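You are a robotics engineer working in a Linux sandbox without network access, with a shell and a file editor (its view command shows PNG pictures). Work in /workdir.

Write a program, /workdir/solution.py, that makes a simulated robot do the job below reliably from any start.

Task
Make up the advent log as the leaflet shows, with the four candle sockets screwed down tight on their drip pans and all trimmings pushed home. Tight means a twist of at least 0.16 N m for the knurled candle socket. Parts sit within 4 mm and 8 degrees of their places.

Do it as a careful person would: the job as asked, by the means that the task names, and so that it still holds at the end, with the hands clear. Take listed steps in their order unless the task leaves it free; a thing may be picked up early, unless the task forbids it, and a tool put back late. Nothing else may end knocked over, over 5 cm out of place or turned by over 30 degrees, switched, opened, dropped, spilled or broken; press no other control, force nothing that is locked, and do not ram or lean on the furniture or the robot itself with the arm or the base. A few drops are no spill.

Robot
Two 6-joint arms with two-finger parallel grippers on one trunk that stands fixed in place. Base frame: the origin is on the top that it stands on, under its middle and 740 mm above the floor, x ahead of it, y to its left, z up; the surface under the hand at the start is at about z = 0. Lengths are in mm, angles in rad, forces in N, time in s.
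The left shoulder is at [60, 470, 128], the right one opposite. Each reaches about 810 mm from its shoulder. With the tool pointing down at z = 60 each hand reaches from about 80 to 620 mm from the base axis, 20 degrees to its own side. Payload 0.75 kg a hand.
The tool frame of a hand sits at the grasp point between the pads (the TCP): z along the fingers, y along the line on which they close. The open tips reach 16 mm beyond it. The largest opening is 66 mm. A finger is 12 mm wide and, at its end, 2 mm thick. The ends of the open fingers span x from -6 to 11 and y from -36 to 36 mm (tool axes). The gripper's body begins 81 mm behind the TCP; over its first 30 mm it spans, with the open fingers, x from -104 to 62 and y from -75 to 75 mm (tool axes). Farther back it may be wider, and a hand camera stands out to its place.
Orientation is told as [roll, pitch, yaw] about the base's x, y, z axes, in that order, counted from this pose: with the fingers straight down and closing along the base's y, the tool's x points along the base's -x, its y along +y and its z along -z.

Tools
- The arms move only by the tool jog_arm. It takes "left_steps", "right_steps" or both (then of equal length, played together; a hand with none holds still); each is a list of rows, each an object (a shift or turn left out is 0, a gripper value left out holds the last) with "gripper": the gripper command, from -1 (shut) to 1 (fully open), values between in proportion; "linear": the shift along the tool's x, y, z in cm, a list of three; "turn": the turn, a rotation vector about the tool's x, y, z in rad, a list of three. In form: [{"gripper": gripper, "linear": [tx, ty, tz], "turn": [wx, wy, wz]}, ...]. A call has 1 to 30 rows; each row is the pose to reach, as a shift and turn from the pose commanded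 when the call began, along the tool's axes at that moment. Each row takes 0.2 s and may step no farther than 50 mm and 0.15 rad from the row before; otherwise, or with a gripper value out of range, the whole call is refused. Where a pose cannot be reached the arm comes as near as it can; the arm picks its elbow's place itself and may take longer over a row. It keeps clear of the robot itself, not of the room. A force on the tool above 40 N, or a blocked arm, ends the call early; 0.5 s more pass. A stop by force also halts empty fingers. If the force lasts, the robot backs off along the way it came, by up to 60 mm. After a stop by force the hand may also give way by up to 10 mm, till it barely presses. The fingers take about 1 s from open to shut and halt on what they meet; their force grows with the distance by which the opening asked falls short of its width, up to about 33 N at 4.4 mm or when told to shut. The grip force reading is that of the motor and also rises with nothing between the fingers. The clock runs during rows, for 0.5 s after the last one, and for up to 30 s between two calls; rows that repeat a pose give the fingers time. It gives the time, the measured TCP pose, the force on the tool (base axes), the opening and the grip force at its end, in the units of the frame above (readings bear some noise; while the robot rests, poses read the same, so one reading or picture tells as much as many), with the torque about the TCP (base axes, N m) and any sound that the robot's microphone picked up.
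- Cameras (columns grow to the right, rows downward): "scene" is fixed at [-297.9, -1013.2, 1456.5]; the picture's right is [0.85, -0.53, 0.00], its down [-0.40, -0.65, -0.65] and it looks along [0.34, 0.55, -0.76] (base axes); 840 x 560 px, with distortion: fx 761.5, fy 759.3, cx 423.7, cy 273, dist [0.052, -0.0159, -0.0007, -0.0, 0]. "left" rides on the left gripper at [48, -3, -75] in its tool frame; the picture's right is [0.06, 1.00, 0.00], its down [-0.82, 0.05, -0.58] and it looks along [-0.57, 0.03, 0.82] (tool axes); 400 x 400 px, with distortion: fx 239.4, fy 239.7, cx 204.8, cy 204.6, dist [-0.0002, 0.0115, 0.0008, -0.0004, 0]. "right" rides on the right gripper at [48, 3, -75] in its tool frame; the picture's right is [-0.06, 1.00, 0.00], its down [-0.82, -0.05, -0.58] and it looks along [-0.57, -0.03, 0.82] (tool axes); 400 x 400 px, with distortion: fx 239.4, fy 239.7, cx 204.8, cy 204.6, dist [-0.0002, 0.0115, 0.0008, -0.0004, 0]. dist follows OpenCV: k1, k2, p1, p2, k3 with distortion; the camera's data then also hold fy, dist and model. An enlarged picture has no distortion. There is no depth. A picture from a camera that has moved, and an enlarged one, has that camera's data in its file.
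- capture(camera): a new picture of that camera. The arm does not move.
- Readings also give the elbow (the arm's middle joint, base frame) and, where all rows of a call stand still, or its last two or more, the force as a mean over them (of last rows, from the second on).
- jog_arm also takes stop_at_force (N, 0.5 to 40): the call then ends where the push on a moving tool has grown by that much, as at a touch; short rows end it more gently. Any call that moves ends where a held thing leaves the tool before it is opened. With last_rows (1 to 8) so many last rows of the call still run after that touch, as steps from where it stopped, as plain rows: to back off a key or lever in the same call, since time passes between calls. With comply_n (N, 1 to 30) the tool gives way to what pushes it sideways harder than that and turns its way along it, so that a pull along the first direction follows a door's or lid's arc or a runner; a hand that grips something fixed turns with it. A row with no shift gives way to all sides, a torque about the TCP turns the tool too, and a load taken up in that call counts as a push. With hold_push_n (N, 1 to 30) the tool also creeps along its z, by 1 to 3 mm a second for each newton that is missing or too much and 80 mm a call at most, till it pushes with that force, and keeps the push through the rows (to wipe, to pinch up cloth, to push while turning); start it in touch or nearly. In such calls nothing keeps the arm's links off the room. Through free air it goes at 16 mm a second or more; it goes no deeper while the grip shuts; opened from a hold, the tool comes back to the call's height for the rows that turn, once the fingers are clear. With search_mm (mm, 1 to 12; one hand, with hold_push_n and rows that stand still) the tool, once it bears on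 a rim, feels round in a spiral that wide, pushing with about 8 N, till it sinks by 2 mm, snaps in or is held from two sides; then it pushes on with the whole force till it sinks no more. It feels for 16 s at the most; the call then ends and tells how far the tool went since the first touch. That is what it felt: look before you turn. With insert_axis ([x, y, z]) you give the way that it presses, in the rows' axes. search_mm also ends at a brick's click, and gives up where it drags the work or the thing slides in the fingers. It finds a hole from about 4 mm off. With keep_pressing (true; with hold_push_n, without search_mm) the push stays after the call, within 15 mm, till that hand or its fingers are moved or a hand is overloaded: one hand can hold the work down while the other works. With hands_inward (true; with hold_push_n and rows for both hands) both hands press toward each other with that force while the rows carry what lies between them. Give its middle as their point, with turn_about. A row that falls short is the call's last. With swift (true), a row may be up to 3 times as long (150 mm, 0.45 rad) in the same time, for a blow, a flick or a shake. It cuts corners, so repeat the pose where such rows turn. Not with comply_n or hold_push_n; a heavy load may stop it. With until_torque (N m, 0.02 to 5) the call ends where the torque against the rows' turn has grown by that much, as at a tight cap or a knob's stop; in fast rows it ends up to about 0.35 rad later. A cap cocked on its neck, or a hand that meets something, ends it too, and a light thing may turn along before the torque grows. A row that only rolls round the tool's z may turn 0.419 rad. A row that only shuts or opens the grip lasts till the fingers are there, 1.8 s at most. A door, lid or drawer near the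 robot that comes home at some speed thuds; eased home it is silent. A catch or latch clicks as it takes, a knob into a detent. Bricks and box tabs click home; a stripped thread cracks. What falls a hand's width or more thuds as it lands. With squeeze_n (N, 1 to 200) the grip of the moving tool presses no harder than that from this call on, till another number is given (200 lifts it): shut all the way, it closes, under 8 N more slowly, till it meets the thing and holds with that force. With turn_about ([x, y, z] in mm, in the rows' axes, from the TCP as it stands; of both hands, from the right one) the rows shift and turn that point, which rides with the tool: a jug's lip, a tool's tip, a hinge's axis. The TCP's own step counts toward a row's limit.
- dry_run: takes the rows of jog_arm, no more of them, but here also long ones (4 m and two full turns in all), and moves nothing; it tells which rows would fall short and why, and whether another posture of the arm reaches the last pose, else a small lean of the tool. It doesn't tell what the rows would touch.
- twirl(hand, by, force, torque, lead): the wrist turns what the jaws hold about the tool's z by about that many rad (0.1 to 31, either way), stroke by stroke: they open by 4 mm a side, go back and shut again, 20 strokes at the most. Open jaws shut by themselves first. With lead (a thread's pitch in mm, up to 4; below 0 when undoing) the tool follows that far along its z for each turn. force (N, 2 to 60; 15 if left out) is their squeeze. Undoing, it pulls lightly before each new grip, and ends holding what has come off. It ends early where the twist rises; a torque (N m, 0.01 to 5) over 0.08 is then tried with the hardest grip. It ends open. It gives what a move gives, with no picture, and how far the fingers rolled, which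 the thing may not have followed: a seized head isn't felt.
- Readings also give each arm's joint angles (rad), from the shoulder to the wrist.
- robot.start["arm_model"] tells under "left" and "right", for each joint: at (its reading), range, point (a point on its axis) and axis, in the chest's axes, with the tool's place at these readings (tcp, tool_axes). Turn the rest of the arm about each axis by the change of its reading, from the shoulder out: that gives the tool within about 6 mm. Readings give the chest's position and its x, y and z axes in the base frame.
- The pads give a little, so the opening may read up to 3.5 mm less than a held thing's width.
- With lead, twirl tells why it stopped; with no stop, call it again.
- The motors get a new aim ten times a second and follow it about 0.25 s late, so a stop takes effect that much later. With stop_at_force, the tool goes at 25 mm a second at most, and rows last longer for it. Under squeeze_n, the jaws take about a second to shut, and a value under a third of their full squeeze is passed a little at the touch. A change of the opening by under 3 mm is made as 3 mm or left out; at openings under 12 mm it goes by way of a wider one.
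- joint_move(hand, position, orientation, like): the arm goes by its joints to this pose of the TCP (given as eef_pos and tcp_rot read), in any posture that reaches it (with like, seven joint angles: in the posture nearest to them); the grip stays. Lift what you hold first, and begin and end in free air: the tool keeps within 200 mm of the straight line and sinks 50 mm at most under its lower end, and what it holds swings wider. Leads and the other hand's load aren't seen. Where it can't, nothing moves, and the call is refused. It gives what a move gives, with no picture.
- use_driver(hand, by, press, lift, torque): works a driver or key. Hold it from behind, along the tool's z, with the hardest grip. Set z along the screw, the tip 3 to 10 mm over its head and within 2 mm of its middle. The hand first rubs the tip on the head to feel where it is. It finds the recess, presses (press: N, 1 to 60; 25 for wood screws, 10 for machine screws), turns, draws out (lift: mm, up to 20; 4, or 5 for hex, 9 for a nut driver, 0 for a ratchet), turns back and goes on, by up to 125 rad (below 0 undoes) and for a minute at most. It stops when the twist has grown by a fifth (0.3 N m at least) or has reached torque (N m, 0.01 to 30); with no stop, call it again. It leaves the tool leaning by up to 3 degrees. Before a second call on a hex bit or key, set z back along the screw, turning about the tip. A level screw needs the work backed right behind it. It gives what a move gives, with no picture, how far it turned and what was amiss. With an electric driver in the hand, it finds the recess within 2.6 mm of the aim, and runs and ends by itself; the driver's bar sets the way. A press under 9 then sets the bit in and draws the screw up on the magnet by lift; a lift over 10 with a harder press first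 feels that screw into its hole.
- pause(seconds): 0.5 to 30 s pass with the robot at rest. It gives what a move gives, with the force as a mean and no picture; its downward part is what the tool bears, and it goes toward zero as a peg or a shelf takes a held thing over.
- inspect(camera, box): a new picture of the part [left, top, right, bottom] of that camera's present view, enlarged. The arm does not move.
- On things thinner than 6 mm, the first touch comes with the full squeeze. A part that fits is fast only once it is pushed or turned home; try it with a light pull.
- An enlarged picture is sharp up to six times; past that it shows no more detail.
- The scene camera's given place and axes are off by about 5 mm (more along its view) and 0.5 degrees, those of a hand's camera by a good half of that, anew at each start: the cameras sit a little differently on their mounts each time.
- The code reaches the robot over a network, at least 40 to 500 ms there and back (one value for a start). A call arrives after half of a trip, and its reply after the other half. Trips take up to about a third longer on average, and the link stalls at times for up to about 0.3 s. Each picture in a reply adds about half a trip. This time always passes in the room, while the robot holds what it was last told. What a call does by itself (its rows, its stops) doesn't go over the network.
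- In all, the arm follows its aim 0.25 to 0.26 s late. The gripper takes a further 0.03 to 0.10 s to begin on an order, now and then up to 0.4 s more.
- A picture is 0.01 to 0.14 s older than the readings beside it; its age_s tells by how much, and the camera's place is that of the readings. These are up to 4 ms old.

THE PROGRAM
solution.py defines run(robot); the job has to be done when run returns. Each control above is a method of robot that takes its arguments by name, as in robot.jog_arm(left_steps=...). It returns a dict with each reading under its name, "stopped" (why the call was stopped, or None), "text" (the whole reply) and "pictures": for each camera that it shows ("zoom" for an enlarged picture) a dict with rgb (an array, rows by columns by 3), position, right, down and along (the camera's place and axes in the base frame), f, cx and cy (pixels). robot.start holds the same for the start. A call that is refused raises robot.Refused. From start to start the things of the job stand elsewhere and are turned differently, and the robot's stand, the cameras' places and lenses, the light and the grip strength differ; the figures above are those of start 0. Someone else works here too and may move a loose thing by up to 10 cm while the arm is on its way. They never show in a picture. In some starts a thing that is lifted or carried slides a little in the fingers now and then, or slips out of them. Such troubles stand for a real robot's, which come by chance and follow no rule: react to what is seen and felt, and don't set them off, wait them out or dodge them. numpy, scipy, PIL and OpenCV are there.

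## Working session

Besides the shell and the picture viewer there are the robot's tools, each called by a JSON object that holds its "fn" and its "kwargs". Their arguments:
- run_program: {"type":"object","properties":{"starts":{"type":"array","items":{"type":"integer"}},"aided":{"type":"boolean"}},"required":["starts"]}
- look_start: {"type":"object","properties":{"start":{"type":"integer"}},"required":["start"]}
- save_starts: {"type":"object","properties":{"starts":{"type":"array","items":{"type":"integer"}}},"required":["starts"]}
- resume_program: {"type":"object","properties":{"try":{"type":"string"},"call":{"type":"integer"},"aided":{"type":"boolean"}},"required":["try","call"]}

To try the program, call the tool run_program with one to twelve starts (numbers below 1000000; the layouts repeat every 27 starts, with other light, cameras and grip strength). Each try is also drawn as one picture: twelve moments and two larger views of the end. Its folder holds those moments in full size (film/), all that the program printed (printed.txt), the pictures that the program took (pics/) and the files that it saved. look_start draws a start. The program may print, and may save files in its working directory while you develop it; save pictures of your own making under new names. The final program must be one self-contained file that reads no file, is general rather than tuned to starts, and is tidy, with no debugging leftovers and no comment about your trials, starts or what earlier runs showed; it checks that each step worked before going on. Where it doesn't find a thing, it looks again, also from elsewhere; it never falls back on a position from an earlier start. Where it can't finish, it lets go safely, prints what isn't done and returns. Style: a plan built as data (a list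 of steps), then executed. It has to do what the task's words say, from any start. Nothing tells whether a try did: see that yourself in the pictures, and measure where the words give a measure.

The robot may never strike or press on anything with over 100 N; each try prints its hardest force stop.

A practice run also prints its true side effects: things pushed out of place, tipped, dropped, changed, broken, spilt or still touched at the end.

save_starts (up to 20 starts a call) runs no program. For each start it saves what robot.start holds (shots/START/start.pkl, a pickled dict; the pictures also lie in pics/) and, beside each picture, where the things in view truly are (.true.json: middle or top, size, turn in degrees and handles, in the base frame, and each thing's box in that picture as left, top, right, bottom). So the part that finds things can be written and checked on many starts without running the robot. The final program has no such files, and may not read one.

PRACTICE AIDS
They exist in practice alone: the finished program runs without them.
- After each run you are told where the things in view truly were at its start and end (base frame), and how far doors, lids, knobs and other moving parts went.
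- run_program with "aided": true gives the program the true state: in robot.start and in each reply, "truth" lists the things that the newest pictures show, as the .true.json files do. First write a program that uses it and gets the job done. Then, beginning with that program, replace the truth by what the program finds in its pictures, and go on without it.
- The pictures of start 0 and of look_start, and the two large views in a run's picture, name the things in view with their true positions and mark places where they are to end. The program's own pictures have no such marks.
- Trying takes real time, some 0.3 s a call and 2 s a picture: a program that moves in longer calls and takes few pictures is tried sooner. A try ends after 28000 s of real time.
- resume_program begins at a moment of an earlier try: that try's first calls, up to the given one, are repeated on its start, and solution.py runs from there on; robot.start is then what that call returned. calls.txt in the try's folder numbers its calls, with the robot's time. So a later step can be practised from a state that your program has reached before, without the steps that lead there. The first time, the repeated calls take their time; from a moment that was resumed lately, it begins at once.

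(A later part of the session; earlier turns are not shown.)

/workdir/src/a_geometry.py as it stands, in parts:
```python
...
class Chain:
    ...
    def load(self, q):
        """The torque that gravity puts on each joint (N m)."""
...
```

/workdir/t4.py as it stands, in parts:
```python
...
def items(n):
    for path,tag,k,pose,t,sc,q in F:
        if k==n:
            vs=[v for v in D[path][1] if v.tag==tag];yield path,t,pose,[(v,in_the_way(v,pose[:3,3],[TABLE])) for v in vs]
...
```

View /workdir/v/a.png

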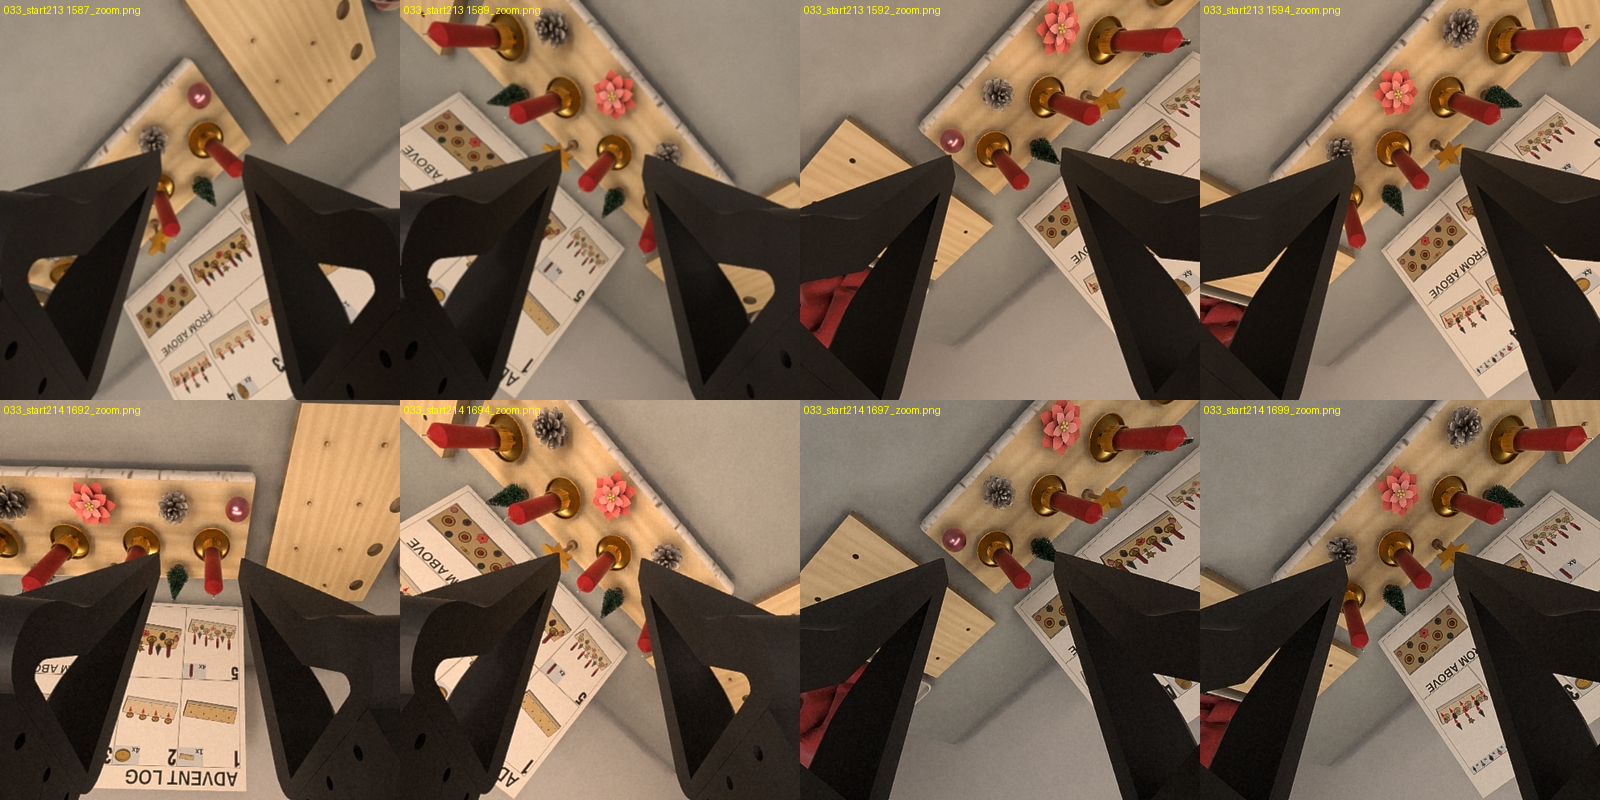

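View /workdir/runs/033_start214/film.png

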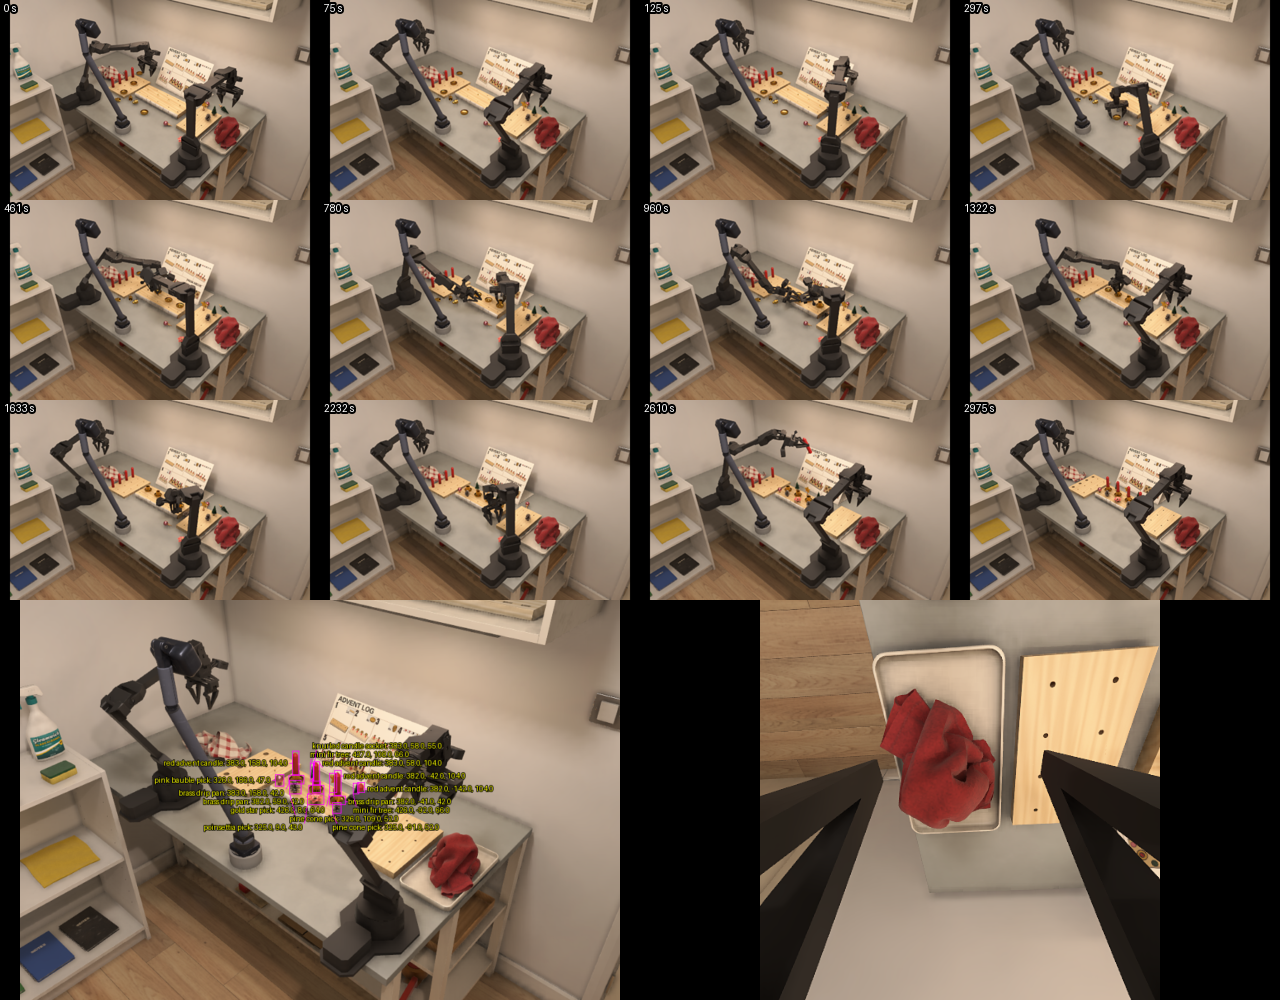

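```bash
cd /workdir && grep -n -B14 -A6 'passed its limit at 40 N' runs/031_start133/log.txt | cut -c1-200 | head -40; ls runs/031_start133; sed -n 1,200p devtools.py | grep -n -E 'def |class |pickle' ; cat st.py | head -30
```

```text
82-255 375s   observe drip pan [383.4  60.3  45. ] t1 q0.45 foot change [ 0.1  0.4 -0.3] axis change 0.7 at [ 0.4  0.6 -9.2]
83-263 388s  sight drip pan [382.9  59.8  42.1] t0 q0.42 -> drip pan [384.4  59.9  41.1] t0 q0.46
84-263 388s  home? [ 1.5  0.1 -1. ] tilt 0.0
85-263 388s JOB drip pan 6.7 150.0
86-267 392s  sight drip pan [555.2 429.6   6.5] t0 q0.34 -> drip pan [555.6 429.2   4.6] t0 q0.43
87-267 392s  hop left pitch 0 w 54 cost 0.1+0.1 [383.  159.8  36. ] 0.0 final
88-271 397s   pre [0.5 0.2 0.1] q 0.53 bias -1.5
89-275 403s   grip miss [-0.5 -1.6 -0.5] gap 51.6 of 54 F [ 7.3 -0.9  0.5]
90-276 406s   lifted [ 0.5  0.3 27. ] gap 51.6 F [ 0.7 -0.6 -5.4]
91-285 417s    reg [0. 0.] 0.00 [[[-0.1, 0.5], [-1.2, -0.2]], [[0.2, -0.1], [0.4, -0.2], [0.6, -0.1]]]
92-285 417s   observe drip pan [381.7 159.1  68.7] t0 q0.47 foot change [-0.3  0.3  0.4] axis change 0.3 at [-1.3 -0.7 14.7]
93-286 420s   over [ 0.  -0.5  2.5]
94-287 422s   probe [ 0.2 -0.7 -5.2] F [ 1.4 -1.3  2.3] gap 51.6
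95-288 424s   deeper [ 0.9 -0.4 -9.9] F [ 0.6 -0.8  3.4] gap 51.6
96:290 426s  TROUBLE the right arm stopped (right hand): the force on the tool passed its limit at 40 N (the readings are from after the stop); the commanded pose is now the measured one
97-309 451s  find_log [-0.1  0.6  0. ] 6.9977602299206
98-313 454s  sight drip pan [179.9  79.    6.5] t0 q0.43 -> drip pan [181.   80.4   4.3] t0 q0.45
99-313 454s  hop left pitch 0 w 54 cost 0.1+0.2 [383.  159.8  36. ] 0.0 final
100-317 459s   pre [ 0.  -1.6  0.9] q 0.47 bias -2.0
101-321 465s   grip miss [ 1.  -1.2 -0. ] gap 51.4 of 54 F [-0.5  2.4  0.1]
102-322 467s   lifted [-0.4 -1.  26.9] gap 51.4 F [ 1.1  0.  -5.7]
calls.txt
film
film.png
log.txt
notes.pkl
pics
printed.txt
raw
rec.pkl
snaps.pkl
solution.py
1:import os, pickle, resource, time, traceback
3:class Rec:
4:    def __init__(self,robot):
6:    def __getattr__(self,name):
7:        def f(**k):
17:    def note(self,views,*parts):
23:    def save(self): pickle.dump((self.start,self.log),open('rec.pkl','wb'));pickle.dump(self.notes,open('notes.pkl','wb'));pickle.dump((self.start,SNAPS),open('snaps.pkl','wb'))
24:def run(robot):
30:def say(*a): SAID.append(('%d %ds '%(REC[0].n,REC[0].t) if REC else '')+' '.join(str(x) for x in a))
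31:def brief(p): return '%s %s t%.0f q%.2f'%(p.kind.name,p.middle,np.degrees(p.tilt),p.quality)
32:def extra(r): return str(r['stopped'])+' | '+' '.join(l for l in r['text'].split('\n') if not l.startswith(('left_','right_','chest','time_s','truth','left joints','right joints')))[:400]
34:def snap(label):
41:def say(*a):
44:def rgb_of(path,p):
46:def last_error():
"load a snapshot into the present library"
from replay import *
import lib
KINDS={k.name:k for k in STOCK}
def state(run,n,label=''):
    start,S=pickle.load(open('runs/%s/snaps.pkl'%run,'rb'));s=[x for x in S if x['n']<=n and label in x['label']][-1]
    w=Worker(Fake(start));w.calibration.use(s['cal']);w.world.log=s['log']
    w.world.fixtures={k:Part(k,p) for k,p in zip((LEFT_BOARD,RIGHT_BOARD,LEAFLET),s['fix'])}
    w.world.parts=[Part(KINDS[k],p,0,q,b,h,h) for k,p,q,b,h in s['parts']]
    for a,(q,gap,held,grip,grey) in zip(w.arms,s['arms']): a.q,a.gap,a.grip,a.grey=q,gap,grip,grey;a.held=None if held is None else w.world.parts[held]
    w.label=s['label'];return w
```

```bash
cd /workdir && sed -n 1,24p devtools.py && python3 - <<'EOF'
import pickle,numpy as np
np.set_printoptions(precision=2,suppress=True,linewidth=170)
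start,log=pickle.load(open('runs/031_start133/rec.pkl','rb'))
print(type(log[0]),len(log[0]))
for i in range(280,296):
    e=log[i]
    e=list(e) if not isinstance(e,dict) else e
    name=[x for x in e if isinstance(x,str)]
    ds=[x for x in e if isinstance(x,dict)]
    k,r=ds[0],ds[-1]
    print(i,name,{a:(np.round(b,2).tolist() if a in('position','like') else b) for a,b in k.items() if a in('hand','position','like')})
    if 'right_eef_pos' in r: print('    R',r['right_eef_pos'],r['right_joint angles'],r['right_wrist_force'],'L',r['left_eef_pos'],r['left_wrist_force'],r['left_finger_gap'],r['stopped'] and r['stopped'][:40])
EOF
```

```text
import os, pickle, resource, time, traceback
np.set_printoptions(precision=1,suppress=True,linewidth=170)
class Rec:
    def __init__(self,robot):
        self.r=robot;self.start=robot.start;self.Refused=robot.Refused;self.log=[];self.tag=None;self.n=0;self.truth=robot.start.get('truth');self.t=0;self.notes=[];REC.append(self)
    def __getattr__(self,name):
        def f(**k):
            self.n+=1
            try: r=getattr(self.r,name)(**k)
            except self.Refused as e: self.log.append((name,k,str(e),self.tag,self.n));say('REFUSED',name,e);raise
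            slim={a:b for a,b in r.items() if a!='truth' or self.n%1==0 and name=='inspect'}
            if r.get('pictures'):
                os.makedirs('raw',exist_ok=True);slim['pictures']={c:dict(p,rgb='raw/%d%s.png'%(self.n,c)) for c,p in r['pictures'].items()}
                for c,p in r['pictures'].items(): cv2.imwrite(slim['pictures'][c]['rgb'],np.asarray(p['rgb']),[16,1])
            self.log.append((name,k,slim,self.tag,self.n));self.truth=r.get('truth',self.truth);self.t=r.get('time_s',self.t);return r
        return f
    def note(self,views,*parts):
        for v in views:
            im=np.ascontiguousarray(v.rgb[...,::-1]).copy()
            for p in parts:
                for u in outline(p.kind,p.pose,v,[],2.5)[1]: cv2.circle(im,np.round(u*8).astype(int),6,(0,255,0),-1,cv2.LINE_AA,3)
            self.notes.append((self.n,self.tag,cv2.imencode('.jpg',im,[1,80])[1]))
    def save(self): pickle.dump((self.start,self.log),open('rec.pkl','wb'));pickle.dump(self.notes,open('notes.pkl','wb'));pickle.dump((self.start,SNAPS),open('snaps.pkl','wb'))
def run(robot):
<class 'tuple'> 5
280 ['joint_move', 'observe drip pan'] {'hand': 'right', 'position': [376.55, -30.8, 220.98], 'like': [0.86, 0.17, 0.0, 1.57, 0.38, 0.68, -1.57]}
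    R [374.9, -34.4, 212.5] [0.859, 0.178, 0.0, 1.578, 0.368, 0.696, -1.555] [-6.4, -7.2, -2.6] L [384.1, 157.2, 81.8] [-3.8, 2.5, -2.0] 51.6 None
281 ['inspect', 'observe drip pan'] {}
282 ['joint_move', 'observe drip pan'] {'hand': 'right', 'position': [271.13, 82.2, 405.22], 'like': [1.43, 0.43, 0.0, 0.74, -0.79, 1.17, 2.21]}
    R [271.8, 84.0, 395.1] [1.426, 0.429, 0.0, 0.763, -0.782, 1.166, 2.208] [-2.0, -12.1, -6.5] L [384.3, 156.9, 82.4] [-1.4, 1.6, -2.5] 51.6 None
283 ['joint_move', 'observe drip pan'] {'hand': 'right', 'position': [281.05, 144.53, 135.46], 'like': [1.43, 0.86, 0.0, 0.75, -0.79, 1.17, 2.2]}
    R [278.9, 143.5, 125.7] [1.429, 0.871, 0.0, 0.752, -0.784, 1.171, 2.201] [-2.2, -20.3, -2.8] L [384.4, 156.8, 82.5] [-1.5, 0.7, -1.1] 51.6 None
284 ['inspect', 'observe drip pan'] {}
285 ['jog_arm', 'place drip pan'] {}
    R [279.2, 143.6, 125.2] [1.429, 0.873, 0.0, 0.75, -0.784, 1.171, 2.201] [-1.3, -8.6, -0.3] L [386.0, 157.0, 70.3] [1.4, -1.6, 3.1] 51.6 None
286 ['jog_arm', 'place drip pan'] {}
    R [279.1, 143.7, 125.2] [1.429, 0.874, 0.0, 0.749, -0.784, 1.171, 2.201] [-2.1, -7.5, 0.6] L [386.1, 156.8, 62.3] [1.4, -1.3, 2.3] 51.6 None
287 ['jog_arm', 'place drip pan'] {}
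    R [279.2, 143.7, 125.0] [1.428, 0.874, 0.0, 0.749, -0.784, 1.171, 2.201] [-0.4, -7.1, 0.4] L [386.8, 156.9, 57.8] [0.6, -0.8, 3.4] 51.6 None
288 ['jog_arm', 'observe drip pan'] {}
    R [279.2, 143.7, 124.9] [1.428, 0.874, 0.0, 0.749, -0.784, 1.171, 2.201] [-1.2, -6.1, 0.6] L [386.6, 157.2, 57.7] [-1.8, 2.1, -2.2] 51.6 None
289 ['joint_move', 'observe drip pan'] {'hand': 'right', 'position': [268.55, 73.16, 424.15], 'like': [1.43, 0.39, 0.0, 0.74, -0.79, 1.17, 2.2]}
    R [278.2, 139.4, 178.4] [1.429, 0.78, 0.0, 0.77, -0.787, 1.169, 2.208] [-0.3, 2.6, -4.2] L [386.8, 156.7, 57.7] [3.5, -3.4, 2.0] 51.5 stopped (right hand): the force on the t
290 ['joint_move', 'observe drip pan'] {'hand': 'right', 'position': [433.3, -250.55, 296.53], 'like': [0.7, 0.09, 0.0, 1.29, -0.37, 1.52, 1.09]}
    R [438.4, -244.4, 281.0] [0.703, 0.134, 0.0, 1.285, -0.374, 1.515, 1.096] [9.5, 8.1, 4.9] L [386.3, 157.2, 57.9] [-4.5, 3.2, -2.2] 51.5 None
291 ['joint_move', 'observe drip pan'] {'hand': 'right', 'position': [245.87, -466.44, 304.93], 'like': [-0.03, -0.54, 0.0, 1.81, 0.05, 1.86, -0.02]}
    R [251.0, -466.5, 302.5] [-0.028, -0.518, 0.0, 1.806, 0.047, 1.854, -0.017] [6.9, 0.3, 4.6] L [386.4, 157.1, 58.1] [0.5, 0.8, 0.8] 51.5 None
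292 ['jog_arm', 'observe drip pan'] {}
    R [250.1, -466.5, 301.7] [-0.03, -0.522, 0.0, 1.81, 0.049, 1.854, -0.019] [6.6, 0.2, 4.0] L [386.4, 157.1, 58.1] [0.0, 0.6, 0.8] 51.5 None
293 ['jog_arm', 'observe drip pan'] {}
    R [249.7, -466.5, 301.4] [-0.031, -0.522, 0.0, 1.812, 0.049, 1.855, -0.019] [5.8, 1.1, 3.6] L [385.4, 158.1, 95.8] [-0.8, 0.9, -5.8] 51.5 None
294 ['joint_move', 'observe drip pan'] {'hand': 'left', 'position': [179.79, 74.45, 113.28], 'like': [1.26, 0.21, 0.0, 1.69, 0.04, 1.2, 0.07]}
    R [249.5, -466.4, 301.3] [-0.031, -0.524, 0.0, 1.813, 0.049, 1.855, -0.019] [5.4, 0.9, 3.3] L [181.3, 76.0, 97.5] [3.3, -10.3, 0.1] 51.5 None
295 ['joint_move', 'observe drip pan'] {'hand': 'left', 'position': [180.64, 75.23, 47.85], 'like': [1.26, 0.31, 0.0, 1.77, 0.04, 1.05, 0.06]}
    R [249.3, -466.4, 301.3] [-0.031, -0.524, 0.0, 1.813, 0.049, 1.855, -0.019] [4.8, 0.6, 2.6] L [180.5, 75.6, 47.4] [0.9, -1.1, 3.1] 51.5 None
```

```bash
cd /workdir && md5sum solution.py bak/solution_033.py
```

```text
589bf7bfa28f2d1ffc2b9ffa476dd08e  solution.py
589bf7bfa28f2d1ffc2b9ffa476dd08e  bak/solution_033.py
```

{"fn": "run_program", "kwargs": {"starts": [218,219,220,221,222,223,224,225,226]}}

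```text
start 218: the program ran to its end; ended at 2441 s after 1518 calls; force stops 0; side effects: none; picture: runs/034_start218/film.png
truly, at the start (base frame, mm): brass drip pan middle [262.0, 289.0, 24.0], turned -90.0 degrees; red advent candle middle [262.0, 413.0, 56.0], turned -90.0 degrees; brass drip pan middle [240.0, 98.0, 6.0], turned 128.0 degrees; red advent candle middle [330.0, 413.0, 56.0], turned -90.0 degrees; brass drip pan middle [552.0, 298.0, 6.0], turned 148.0 degrees; red advent candle middle [398.0, 413.0, 56.0], turned -90.0 degrees; brass drip pan middle [227.0, 199.0, 6.0], turned 65.0 degrees; red advent candle middle [466.0, 413.0, 56.0], turned -90.0 degrees; mini fir tree middle [456.0, -353.0, 54.0], turned -89.0 degrees; mini fir tree middle [387.0, -274.0, 54.0], turned -89.0 degrees; gold star pick middle [486.0, -192.0, 7.0], turned -29.0 degrees; pine cone pick middle [319.0, -275.0, 40.0], turned -89.0 degrees; pine cone pick middle [388.0, -354.0, 40.0], turned -89.0 degrees; pink bauble pick middle [202.0, -302.0, 11.0], turned -160.0 degrees; pink bauble pick middle [320.0, -355.0, 35.0], turned -89.0 degrees; poinsettia pick middle [591.0, -334.0, 25.0], turned 48.0 degrees
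truly, at the end (base frame, mm): brass drip pan middle [384.0, 60.0, 42.0], turned -100.0 degrees; red advent candle middle [384.0, 160.0, 104.0], turned -123.0 degrees; brass drip pan middle [384.0, -139.0, 42.0], turned 105.0 degrees; red advent candle middle [384.0, -40.0, 104.0], turned 68.0 degrees; brass drip pan middle [384.0, 160.0, 42.0], turned 122.0 degrees; red advent candle middle [385.0, -140.0, 104.0], turned 76.0 degrees; brass drip pan middle [384.0, -40.0, 42.0], turned -104.0 degrees; red advent candle middle [384.0, 60.0, 104.0], turned -133.0 degrees; mini fir tree middle [429.0, -90.0, 66.0], turned -60.0 degrees; mini fir tree middle [428.0, 110.0, 66.0], turned 133.0 degrees; gold star pick middle [428.0, 10.0, 64.0], turned -90.0 degrees; pine cone pick middle [327.0, 110.0, 52.0], turned 126.0 degrees; pine cone pick middle [328.0, -90.0, 52.0], turned -50.0 degrees; pink bauble pick middle [326.0, 188.0, 47.0], turned 129.0 degrees; pink bauble pick middle [328.0, -168.0, 47.0], turned -67.0 degrees; poinsettia pick middle [327.0, 10.0, 43.0], turned 97.0 degrees
Done: lay the drip pans over the studs.
A socket is tight at about 0.27 N m.
A socket is tight at about 0.23 N m.
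A socket is tight at about 0.24 N m.
A socket is tight at about 0.26 N m.
Done: screw the sockets down tight.
Setback with the pine cone: the right arm cannot reach there.
Done: push the trimmings home.
Done: stand the candles in the sockets.
Done: look the log over.

start 219: the program ran to its end; ended at 2541 s after 1641 calls; force stops 1, the hardest at 49 N; side effects: none; picture: runs/034_start219/film.png
truly, at the start (base frame, mm): brass drip pan middle [257.0, 285.0, 24.0], turned -92.0 degrees; red advent candle middle [261.0, 409.0, 56.0], turned -92.0 degrees; brass drip pan middle [555.0, 311.0, 6.0], turned -116.0 degrees; red advent candle middle [329.0, 407.0, 56.0], turned -92.0 degrees; brass drip pan middle [393.0, 281.0, 24.0], turned -92.0 degrees; red advent candle middle [397.0, 405.0, 56.0], turned -92.0 degrees; brass drip pan middle [461.0, 278.0, 24.0], turned -92.0 degrees; red advent candle middle [465.0, 402.0, 56.0], turned -92.0 degrees; mini fir tree middle [564.0, -261.0, 14.0], turned 9.0 degrees; mini fir tree middle [181.0, -337.0, 14.0], turned -42.0 degrees; gold star pick middle [652.0, -306.0, 7.0], turned 153.0 degrees; pine cone pick middle [395.0, -226.0, 34.0], turned 168.0 degrees; pine cone pick middle [398.0, -355.0, 40.0], turned -90.0 degrees; pink bauble pick middle [238.0, -48.0, 11.0], turned 112.0 degrees; pink bauble pick middle [330.0, -355.0, 35.0], turned -90.0 degrees; poinsettia pick middle [262.0, -355.0, 31.0], turned -90.0 degrees
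truly, at the end (base frame, mm): brass drip pan middle [384.0, 62.0, 42.0], turned -98.0 degrees; red advent candle middle [384.0, 161.0, 104.0], turned -121.0 degrees; brass drip pan middle [384.0, 160.0, 42.0], turned 98.0 degrees; red advent candle middle [384.0, 61.0, 104.0], turned -135.0 degrees; brass drip pan middle [384.0, -40.0, 42.0], turned 77.0 degrees; red advent candle middle [384.0, -139.0, 104.0], turned 74.0 degrees; brass drip pan middle [384.0, -139.0, 42.0], turned -159.0 degrees; red advent candle middle [384.0, -39.0, 104.0], turned 34.0 degrees; mini fir tree middle [428.0, 111.0, 66.0], turned 106.0 degrees; mini fir tree middle [428.0, -89.0, 66.0], turned -90.0 degrees; gold star pick middle [428.0, 11.0, 64.0], turned -92.0 degrees; pine cone pick middle [327.0, 111.0, 52.0], turned 11.0 degrees; pine cone pick middle [327.0, -89.0, 52.0], turned -53.0 degrees; pink bauble pick middle [328.0, 189.0, 47.0], turned -123.0 degrees; pink bauble pick middle [326.0, -167.0, 47.0], turned -68.0 degrees; poinsettia pick middle [327.0, 11.0, 43.0], turned -68.0 degrees
Setback with the drip pan: the left arm stopped in row 5 (left hand): the held thing left the tool.
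Setback with the drip pan: the right arm stopped (right hand): the force on the tool passed its limit at 49 N (the readings are from after the stop).
Done: lay the drip pans over the studs.
A socket is tight at about 0.20 N m.
A socket is tight at about 0.24 N m.
A socket is tight at about 0.23 N m.
A socket is tight at about 0.26 N m.
Done: screw the sockets down tight.
Done: push the trimmings home.
Done: stand the candles in the sockets.
Done: look the log over.

start 220: the program ran to its end; ended at 2353 s after 1524 calls; force stops 1, the hardest at 40 N; side effects: none; picture: runs/034_start220/film.png
truly, at the start (base frame, mm): brass drip pan middle [253.0, 336.0, 24.0], turned -84.0 degrees; red advent candle middle [241.0, 459.0, 56.0], turned -84.0 degrees; brass drip pan middle [227.0, 141.0, 6.0], turned -180.0 degrees; red advent candle middle [309.0, 466.0, 56.0], turned -84.0 degrees; brass drip pan middle [388.0, 349.0, 24.0], turned -84.0 degrees; red advent candle middle [376.0, 472.0, 56.0], turned -84.0 degrees; brass drip pan middle [456.0, 356.0, 24.0], turned -84.0 degrees; red advent candle middle [444.0, 479.0, 56.0], turned -84.0 degrees; mini fir tree middle [466.0, -305.0, 54.0], turned -90.0 degrees; mini fir tree middle [441.0, -158.0, 14.0], turned 97.0 degrees; gold star pick middle [466.0, -225.0, 52.0], turned -90.0 degrees; pine cone pick middle [631.0, -264.0, 34.0], turned -6.0 degrees; pine cone pick middle [540.0, -240.0, 34.0], turned 88.0 degrees; pink bauble pick middle [198.0, -25.0, 11.0], turned -51.0 degrees; pink bauble pick middle [90.0, -297.0, 11.0], turned -177.0 degrees; poinsettia pick middle [262.0, -305.0, 31.0], turned -90.0 degrees
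truly, at the end (base frame, mm): brass drip pan middle [382.0, 209.0, 42.0], turned -95.0 degrees; red advent candle middle [381.0, 209.0, 104.0], turned -129.0 degrees; brass drip pan middle [381.0, -91.0, 42.0], turned -45.0 degrees; red advent candle middle [381.0, -91.0, 104.0], turned 22.0 degrees; brass drip pan middle [381.0, 10.0, 42.0], turned -119.0 degrees; red advent candle middle [381.0, 9.0, 104.0], turned -139.0 degrees; brass drip pan middle [382.0, 109.0, 42.0], turned -119.0 degrees; red advent candle middle [381.0, 109.0, 104.0], turned -128.0 degrees; mini fir tree middle [425.0, -41.0, 66.0], turned -56.0 degrees; mini fir tree middle [425.0, 159.0, 66.0], turned -150.0 degrees; gold star pick middle [425.0, 59.0, 64.0], turned 92.0 degrees; pine cone pick middle [324.0, -41.0, 52.0], turned 26.0 degrees; pine cone pick middle [324.0, 159.0, 52.0], turned 148.0 degrees; pink bauble pick middle [324.0, 237.0, 47.0], turned -115.0 degrees; pink bauble pick middle [324.0, -119.0, 47.0], turned -50.0 degrees; poinsettia pick middle [324.0, 59.0, 43.0], turned -92.0 degrees
Done: lay the drip pans over the studs.
A socket is tight at about 0.23 N m.
A socket is tight at about 0.24 N m.
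A socket is tight at about 0.32 N m.
A socket is tight at about 0.32 N m.
Done: screw the sockets down tight.
Done: push the trimmings home.
Done: stand the candles in the sockets.
Done: look the log over.

start 221: the program ran to its end; ended at 2949 s after 1634 calls; force stops 1, the hardest at 40 N; side effects: none; picture: runs/034_start221/film.png
truly, at the start (base frame, mm): brass drip pan middle [262.0, 289.0, 24.0], turned -90.0 degrees; red advent candle middle [262.0, 413.0, 56.0], turned -90.0 degrees; brass drip pan middle [253.0, 43.0, 6.0], turned 180.0 degrees; red advent candle middle [330.0, 413.0, 56.0], turned -90.0 degrees; brass drip pan middle [212.0, 209.0, 6.0], turned 64.0 degrees; red advent candle middle [398.0, 413.0, 56.0], turned -90.0 degrees; brass drip pan middle [374.0, 272.0, 24.0], turned 79.0 degrees; red advent candle middle [466.0, 413.0, 56.0], turned -90.0 degrees; mini fir tree middle [490.0, -126.0, 14.0], turned -168.0 degrees; mini fir tree middle [385.0, -210.0, 14.0], turned 65.0 degrees; gold star pick middle [521.0, -241.0, 7.0], turned -158.0 degrees; pine cone pick middle [636.0, -296.0, 34.0], turned -24.0 degrees; pine cone pick middle [398.0, -355.0, 40.0], turned -90.0 degrees; pink bauble pick middle [195.0, -101.0, 11.0], turned 150.0 degrees; pink bauble pick middle [330.0, -355.0, 35.0], turned -90.0 degrees; knurled candle socket middle [569.0, 397.0, 14.0], turned -150.0 degrees
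truly, at the end (base frame, mm): brass drip pan middle [378.0, 158.0, 42.0], turned -89.0 degrees; red advent candle middle [378.0, 159.0, 104.0], turned -125.0 degrees; brass drip pan middle [384.0, -142.0, 42.0], turned -168.0 degrees; red advent candle middle [382.0, -41.0, 104.0], turned 67.0 degrees; brass drip pan middle [380.0, 59.0, 42.0], turned 65.0 degrees; red advent candle middle [384.0, -141.0, 104.0], turned 97.0 degrees; brass drip pan middle [382.0, -41.0, 42.0], turned -135.0 degrees; red advent candle middle [380.0, 59.0, 104.0], turned -134.0 degrees; mini fir tree middle [427.0, -90.0, 66.0], turned 137.0 degrees; mini fir tree middle [422.0, 110.0, 66.0], turned 127.0 degrees; gold star pick middle [424.0, 10.0, 64.0], turned 92.0 degrees; pine cone pick middle [326.0, -93.0, 52.0], turned 12.0 degrees; pine cone pick middle [322.0, 108.0, 52.0], turned 168.0 degrees; pink bauble pick middle [320.0, 186.0, 47.0], turned -129.0 degrees; pink bauble pick middle [327.0, -171.0, 47.0], turned -66.0 degrees; poinsettia pick middle [323.0, 8.0, 43.0], turned 99.0 degrees
Done: lay the drip pans over the studs.
A socket is tight at about 0.24 N m.
Setback with the socket: the socket sits too askew in the fingers.
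A socket is tight at about 0.28 N m.
A socket is tight at about 0.25 N m.
A socket is tight at about 0.24 N m.
Done: screw the sockets down tight.
Done: push the trimmings home.
Done: stand the candles in the sockets.
Done: look the log over.

start 222: the program ran to its end; ended at 3321 s after 1811 calls; force stops 0; side effects: none; picture: runs/034_start222/film.png
truly, at the start (base frame, mm): brass drip pan middle [262.0, 289.0, 24.0], turned -90.0 degrees; red advent candle middle [262.0, 413.0, 56.0], turned -90.0 degrees; brass drip pan middle [555.0, 275.0, 6.0], turned 117.0 degrees; red advent candle middle [330.0, 413.0, 56.0], turned -90.0 degrees; brass drip pan middle [420.0, 319.0, 24.0], turned 178.0 degrees; red advent candle middle [398.0, 413.0, 56.0], turned -90.0 degrees; brass drip pan middle [218.0, 147.0, 6.0], turned -157.0 degrees; red advent candle middle [466.0, 413.0, 56.0], turned -90.0 degrees; mini fir tree middle [552.0, -350.0, 14.0], turned -118.0 degrees; mini fir tree middle [495.0, -150.0, 14.0], turned 21.0 degrees; gold star pick middle [609.0, -263.0, 7.0], turned -79.0 degrees; pine cone pick middle [88.0, -323.0, 34.0], turned 29.0 degrees; pine cone pick middle [398.0, -355.0, 40.0], turned -90.0 degrees; pink bauble pick middle [226.0, -112.0, 11.0], turned 170.0 degrees; pink bauble pick middle [330.0, -355.0, 35.0], turned -90.0 degrees; poinsettia pick middle [262.0, -355.0, 31.0], turned -90.0 degrees
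truly, at the end (base frame, mm): brass drip pan middle [382.0, -41.0, 42.0], turned -137.0 degrees; red advent candle middle [375.0, 159.0, 104.0], turned -122.0 degrees; brass drip pan middle [375.0, 158.0, 42.0], turned 164.0 degrees; red advent candle middle [381.0, -41.0, 104.0], turned 69.0 degrees; brass drip pan middle [379.0, 59.0, 42.0], turned 124.0 degrees; red advent candle middle [384.0, -141.0, 104.0], turned 80.0 degrees; brass drip pan middle [384.0, -141.0, 42.0], turned -164.0 degrees; red advent candle middle [378.0, 59.0, 104.0], turned -133.0 degrees; mini fir tree middle [427.0, -90.0, 66.0], turned -149.0 degrees; mini fir tree middle [420.0, 110.0, 66.0], turned 150.0 degrees; gold star pick middle [423.0, 10.0, 64.0], turned 91.0 degrees; pine cone pick middle [326.0, -93.0, 52.0], turned -41.0 degrees; pine cone pick middle [319.0, 107.0, 52.0], turned 137.0 degrees; pink bauble pick middle [317.0, 185.0, 47.0], turned -138.0 degrees; pink bauble pick middle [328.0, -171.0, 47.0], turned -67.0 degrees; poinsettia pick middle [323.0, 7.0, 43.0], turned -67.0 degrees
Setback with the drip pan: the right arm stopped in row 5 (right hand): the held thing left the tool.
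Setback with the drip pan: the drip pan is not where it was.
Setback with the drip pan: the drip pan sits too askew in the fingers.
Done: lay the drip pans over the studs.
A socket is tight at about 0.23 N m.
A socket is tight at about 0.25 N m.
A socket is tight at about 0.24 N m.
A socket is tight at about 0.24 N m.
Done: screw the sockets down tight.
Setback with the star: the right arm stopped in row 12 (right hand): the force on the tool changed by as much as was asked.
Setback with the pine cone: the right arm stopped in row 5 (right hand): the held thing left the tool.
Done: push the trimmings home.
Done: stand the candles in the sockets.
Done: look the log over.

start 223: the program ran to its end; ended at 2757 s after 1550 calls; force stops 0; side effects: none; picture: runs/034_start223/film.png
truly, at the start (base frame, mm): brass drip pan middle [262.0, 289.0, 24.0], turned -90.0 degrees; red advent candle middle [262.0, 413.0, 56.0], turned -90.0 degrees; brass drip pan middle [187.0, 368.0, 6.0], turned -150.0 degrees; red advent candle middle [330.0, 413.0, 56.0], turned -90.0 degrees; brass drip pan middle [551.0, 398.0, 6.0], turned 57.0 degrees; red advent candle middle [398.0, 413.0, 56.0], turned -90.0 degrees; brass drip pan middle [242.0, 195.0, 6.0], turned 179.0 degrees; red advent candle middle [466.0, 413.0, 56.0], turned -90.0 degrees; mini fir tree middle [590.0, -397.0, 14.0], turned -131.0 degrees; mini fir tree middle [528.0, -169.0, 14.0], turned -162.0 degrees; gold star pick middle [563.0, -292.0, 7.0], turned -18.0 degrees; pine cone pick middle [222.0, 4.0, 34.0], turned -101.0 degrees; pine cone pick middle [398.0, -355.0, 40.0], turned -90.0 degrees; pink bauble pick middle [250.0, -98.0, 11.0], turned 129.0 degrees; pink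 bauble pick middle [640.0, -259.0, 11.0], turned 96.0 degrees; poinsettia pick middle [207.0, -321.0, 25.0], turned -67.0 degrees
truly, at the end (base frame, mm): brass drip pan middle [386.0, -40.0, 42.0], turned 90.0 degrees; red advent candle middle [387.0, 161.0, 104.0], turned -124.0 degrees; brass drip pan middle [387.0, 60.0, 42.0], turned 167.0 degrees; red advent candle middle [386.0, -40.0, 104.0], turned 68.0 degrees; brass drip pan middle [386.0, 160.0, 42.0], turned 25.0 degrees; red advent candle middle [386.0, -140.0, 104.0], turned 81.0 degrees; brass drip pan middle [386.0, -140.0, 42.0], turned 97.0 degrees; red advent candle middle [386.0, 60.0, 104.0], turned -134.0 degrees; mini fir tree middle [430.0, -90.0, 66.0], turned -131.0 degrees; mini fir tree middle [431.0, 111.0, 66.0], turned 146.0 degrees; gold star pick middle [430.0, 10.0, 64.0], turned -90.0 degrees; pine cone pick middle [330.0, 111.0, 52.0], turned -102.0 degrees; pine cone pick middle [329.0, -90.0, 52.0], turned -49.0 degrees; pink bauble pick middle [330.0, 189.0, 47.0], turned -141.0 degrees; pink bauble pick middle [329.0, -168.0, 47.0], turned 101.0 degrees; poinsettia pick middle [329.0, 10.0, 43.0], turned -51.0 degrees
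Done: lay the drip pans over the studs.
A socket is tight at about 0.29 N m.
A socket is tight at about 0.23 N m.
A socket is tight at about 0.23 N m.
A socket is tight at about 0.23 N m.
Done: screw the sockets down tight.
Done: push the trimmings home.
Done: stand the candles in the sockets.
Done: look the log over.

start 224: the program ran to its end; ended at 2552 s after 1614 calls; force stops 0; side effects: none; picture: runs/034_start224/film.png
truly, at the start (base frame, mm): brass drip pan middle [262.0, 289.0, 24.0], turned -90.0 degrees; red advent candle middle [262.0, 413.0, 56.0], turned -90.0 degrees; brass drip pan middle [330.0, 289.0, 24.0], turned -90.0 degrees; red advent candle middle [330.0, 413.0, 56.0], turned -90.0 degrees; brass drip pan middle [241.0, 478.0, 6.0], turned 179.0 degrees; red advent candle middle [398.0, 413.0, 56.0], turned -90.0 degrees; brass drip pan middle [555.0, 381.0, 6.0], turned -162.0 degrees; red advent candle middle [466.0, 413.0, 56.0], turned -90.0 degrees; mini fir tree middle [595.0, -250.0, 14.0], turned -48.0 degrees; mini fir tree middle [491.0, -164.0, 14.0], turned -143.0 degrees; gold star pick middle [607.0, -280.0, 7.0], turned 118.0 degrees; pine cone pick middle [330.0, -275.0, 40.0], turned -90.0 degrees; pine cone pick middle [398.0, -355.0, 40.0], turned -90.0 degrees; pink bauble pick middle [222.0, -221.0, 11.0], turned -95.0 degrees; pink bauble pick middle [330.0, -355.0, 35.0], turned -90.0 degrees; knurled candle socket middle [228.0, 90.0, 14.0], turned 9.0 degrees
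truly, at the end (base frame, mm): brass drip pan middle [383.0, -38.0, 42.0], turned 69.0 degrees; red advent candle middle [380.0, 162.0, 104.0], turned -123.0 degrees; brass drip pan middle [384.0, -138.0, 42.0], turned -159.0 degrees; red advent candle middle [383.0, -38.0, 104.0], turned 69.0 degrees; brass drip pan middle [379.0, 161.0, 42.0], turned 112.0 degrees; red advent candle middle [384.0, -138.0, 104.0], turned 83.0 degrees; brass drip pan middle [382.0, 62.0, 42.0], turned 141.0 degrees; red advent candle middle [381.0, 62.0, 104.0], turned -134.0 degrees; mini fir tree middle [427.0, -87.0, 66.0], turned -90.0 degrees; mini fir tree middle [424.0, 112.0, 66.0], turned 157.0 degrees; gold star pick middle [426.0, 12.0, 64.0], turned 92.0 degrees; pine cone pick middle [324.0, 111.0, 52.0], turned 128.0 degrees; pine cone pick middle [326.0, -89.0, 52.0], turned -50.0 degrees; pink bauble pick middle [322.0, 189.0, 47.0], turned -163.0 degrees; pink bauble pick middle [327.0, -168.0, 47.0], turned -67.0 degrees; poinsettia pick middle [325.0, 11.0, 43.0], turned -169.0 degrees
Setback with the drip pan: the fingers missed the drip pan.
Done: lay the drip pans over the studs.
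A socket is tight at about 0.23 N m.
A socket is tight at about 0.24 N m.
A socket is tight at about 0.33 N m.
A socket is tight at about 0.22 N m.
Done: screw the sockets down tight.
Done: push the trimmings home.
Done: stand the candles in the sockets.
Done: look the log over.

start 225: the program ran to its end; ended at 2612 s after 1630 calls; force stops 0; side effects: none; picture: runs/034_start225/film.png
truly, at the start (base frame, mm): brass drip pan middle [262.0, 289.0, 24.0], turned -90.0 degrees; red advent candle middle [262.0, 413.0, 56.0], turned -90.0 degrees; brass drip pan middle [364.0, 267.0, 24.0], turned -146.0 degrees; red advent candle middle [330.0, 413.0, 56.0], turned -90.0 degrees; brass drip pan middle [561.0, 347.0, 6.0], turned 14.0 degrees; red advent candle middle [398.0, 413.0, 56.0], turned -90.0 degrees; brass drip pan middle [470.0, 261.0, 24.0], turned 56.0 degrees; red advent candle middle [466.0, 413.0, 56.0], turned -90.0 degrees; mini fir tree middle [478.0, -203.0, 14.0], turned -54.0 degrees; mini fir tree middle [398.0, -275.0, 54.0], turned -90.0 degrees; gold star pick middle [625.0, -338.0, 7.0], turned 41.0 degrees; pine cone pick middle [330.0, -275.0, 40.0], turned -90.0 degrees; pine cone pick middle [604.0, -255.0, 34.0], turned 94.0 degrees; pink bauble pick middle [230.0, -136.0, 11.0], turned -125.0 degrees; pink bauble pick middle [330.0, -355.0, 35.0], turned -90.0 degrees; poinsettia pick middle [212.0, -366.0, 25.0], turned 159.0 degrees
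truly, at the end (base frame, mm): brass drip pan middle [385.0, 60.0, 42.0], turned -101.0 degrees; red advent candle middle [385.0, 159.0, 104.0], turned -123.0 degrees; brass drip pan middle [384.0, -40.0, 42.0], turned 159.0 degrees; red advent candle middle [384.0, -41.0, 104.0], turned 68.0 degrees; brass drip pan middle [385.0, 160.0, 42.0], turned -96.0 degrees; red advent candle middle [384.0, -141.0, 104.0], turned 78.0 degrees; brass drip pan middle [385.0, -140.0, 42.0], turned -14.0 degrees; red advent candle middle [385.0, 60.0, 104.0], turned -133.0 degrees; mini fir tree middle [429.0, 109.0, 66.0], turned 55.0 degrees; mini fir tree middle [428.0, -91.0, 66.0], turned -78.0 degrees; gold star pick middle [429.0, 9.0, 64.0], turned 92.0 degrees; pine cone pick middle [328.0, 109.0, 52.0], turned 103.0 degrees; pine cone pick middle [327.0, -91.0, 52.0], turned -64.0 degrees; pink bauble pick middle [328.0, 188.0, 47.0], turned -134.0 degrees; pink bauble pick middle [327.0, -169.0, 47.0], turned -67.0 degrees; poinsettia pick middle [327.0, 10.0, 43.0], turned -169.0 degrees
Setback with the drip pan: the fingers missed the drip pan.
Done: lay the drip pans over the studs.
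A socket is tight at about 0.23 N m.
A socket is tight at about 0.25 N m.
A socket is tight at about 0.22 N m.
A socket is tight at about 0.24 N m.
Done: screw the sockets down tight.
Done: push the trimmings home.
Done: stand the candles in the sockets.
Done: look the log over.

start 226: the program ran to its end; ended at 2592 s after 1599 calls; force stops 0; side effects: none; picture: runs/034_start226/film.png
truly, at the start (base frame, mm): brass drip pan middle [260.0, 303.0, 24.0], turned -88.0 degrees; red advent candle middle [257.0, 427.0, 56.0], turned -88.0 degrees; brass drip pan middle [184.0, 45.0, 6.0], turned 154.0 degrees; red advent candle middle [325.0, 429.0, 56.0], turned -88.0 degrees; brass drip pan middle [556.0, 323.0, 6.0], turned 7.0 degrees; red advent candle middle [393.0, 431.0, 56.0], turned -88.0 degrees; brass drip pan middle [550.0, 452.0, 6.0], turned -162.0 degrees; red advent candle middle [461.0, 433.0, 56.0], turned -88.0 degrees; mini fir tree middle [608.0, -309.0, 14.0], turned 111.0 degrees; mini fir tree middle [500.0, -54.0, 14.0], turned 170.0 degrees; gold star pick middle [535.0, -264.0, 7.0], turned -172.0 degrees; pine cone pick middle [367.0, -213.0, 18.0], turned 117.0 degrees; pine cone pick middle [398.0, -355.0, 40.0], turned -90.0 degrees; pink bauble pick middle [235.0, -144.0, 11.0], turned -79.0 degrees; poinsettia pick middle [262.0, -355.0, 31.0], turned -90.0 degrees; knurled candle socket middle [249.0, 471.0, 14.0], turned -150.0 degrees
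truly, at the end (base frame, mm): brass drip pan middle [382.0, -39.0, 42.0], turned 58.0 degrees; red advent candle middle [382.0, 160.0, 104.0], turned -124.0 degrees; brass drip pan middle [382.0, -139.0, 42.0], turned 120.0 degrees; red advent candle middle [382.0, -40.0, 104.0], turned 23.0 degrees; brass drip pan middle [381.0, 61.0, 42.0], turned -47.0 degrees; red advent candle middle [382.0, -140.0, 104.0], turned 114.0 degrees; brass drip pan middle [382.0, 160.0, 42.0], turned 152.0 degrees; red advent candle middle [382.0, 61.0, 104.0], turned -143.0 degrees; mini fir tree middle [426.0, -90.0, 66.0], turned 163.0 degrees; mini fir tree middle [426.0, 110.0, 66.0], turned -180.0 degrees; gold star pick middle [426.0, 10.0, 64.0], turned 92.0 degrees; pine cone pick middle [325.0, 111.0, 52.0], turned 78.0 degrees; pine cone pick middle [325.0, -90.0, 52.0], turned -51.0 degrees; pink bauble pick middle [325.0, 188.0, 47.0], turned 168.0 degrees; pink bauble pick middle [325.0, -167.0, 47.0], turned -79.0 degrees; poinsettia pick middle [325.0, 10.0, 43.0], turned -79.0 degrees
Done: lay the drip pans over the studs.
A socket is tight at about 0.25 N m.
A socket is tight at about 0.24 N m.
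A socket is tight at about 0.25 N m.
A socket is tight at about 0.23 N m.
Done: screw the sockets down tight.
Setback with the tree: the tree sits too askew in the fingers.
Done: push the trimmings home.
Done: stand the candles in the sockets.
Done: look the log over.
```

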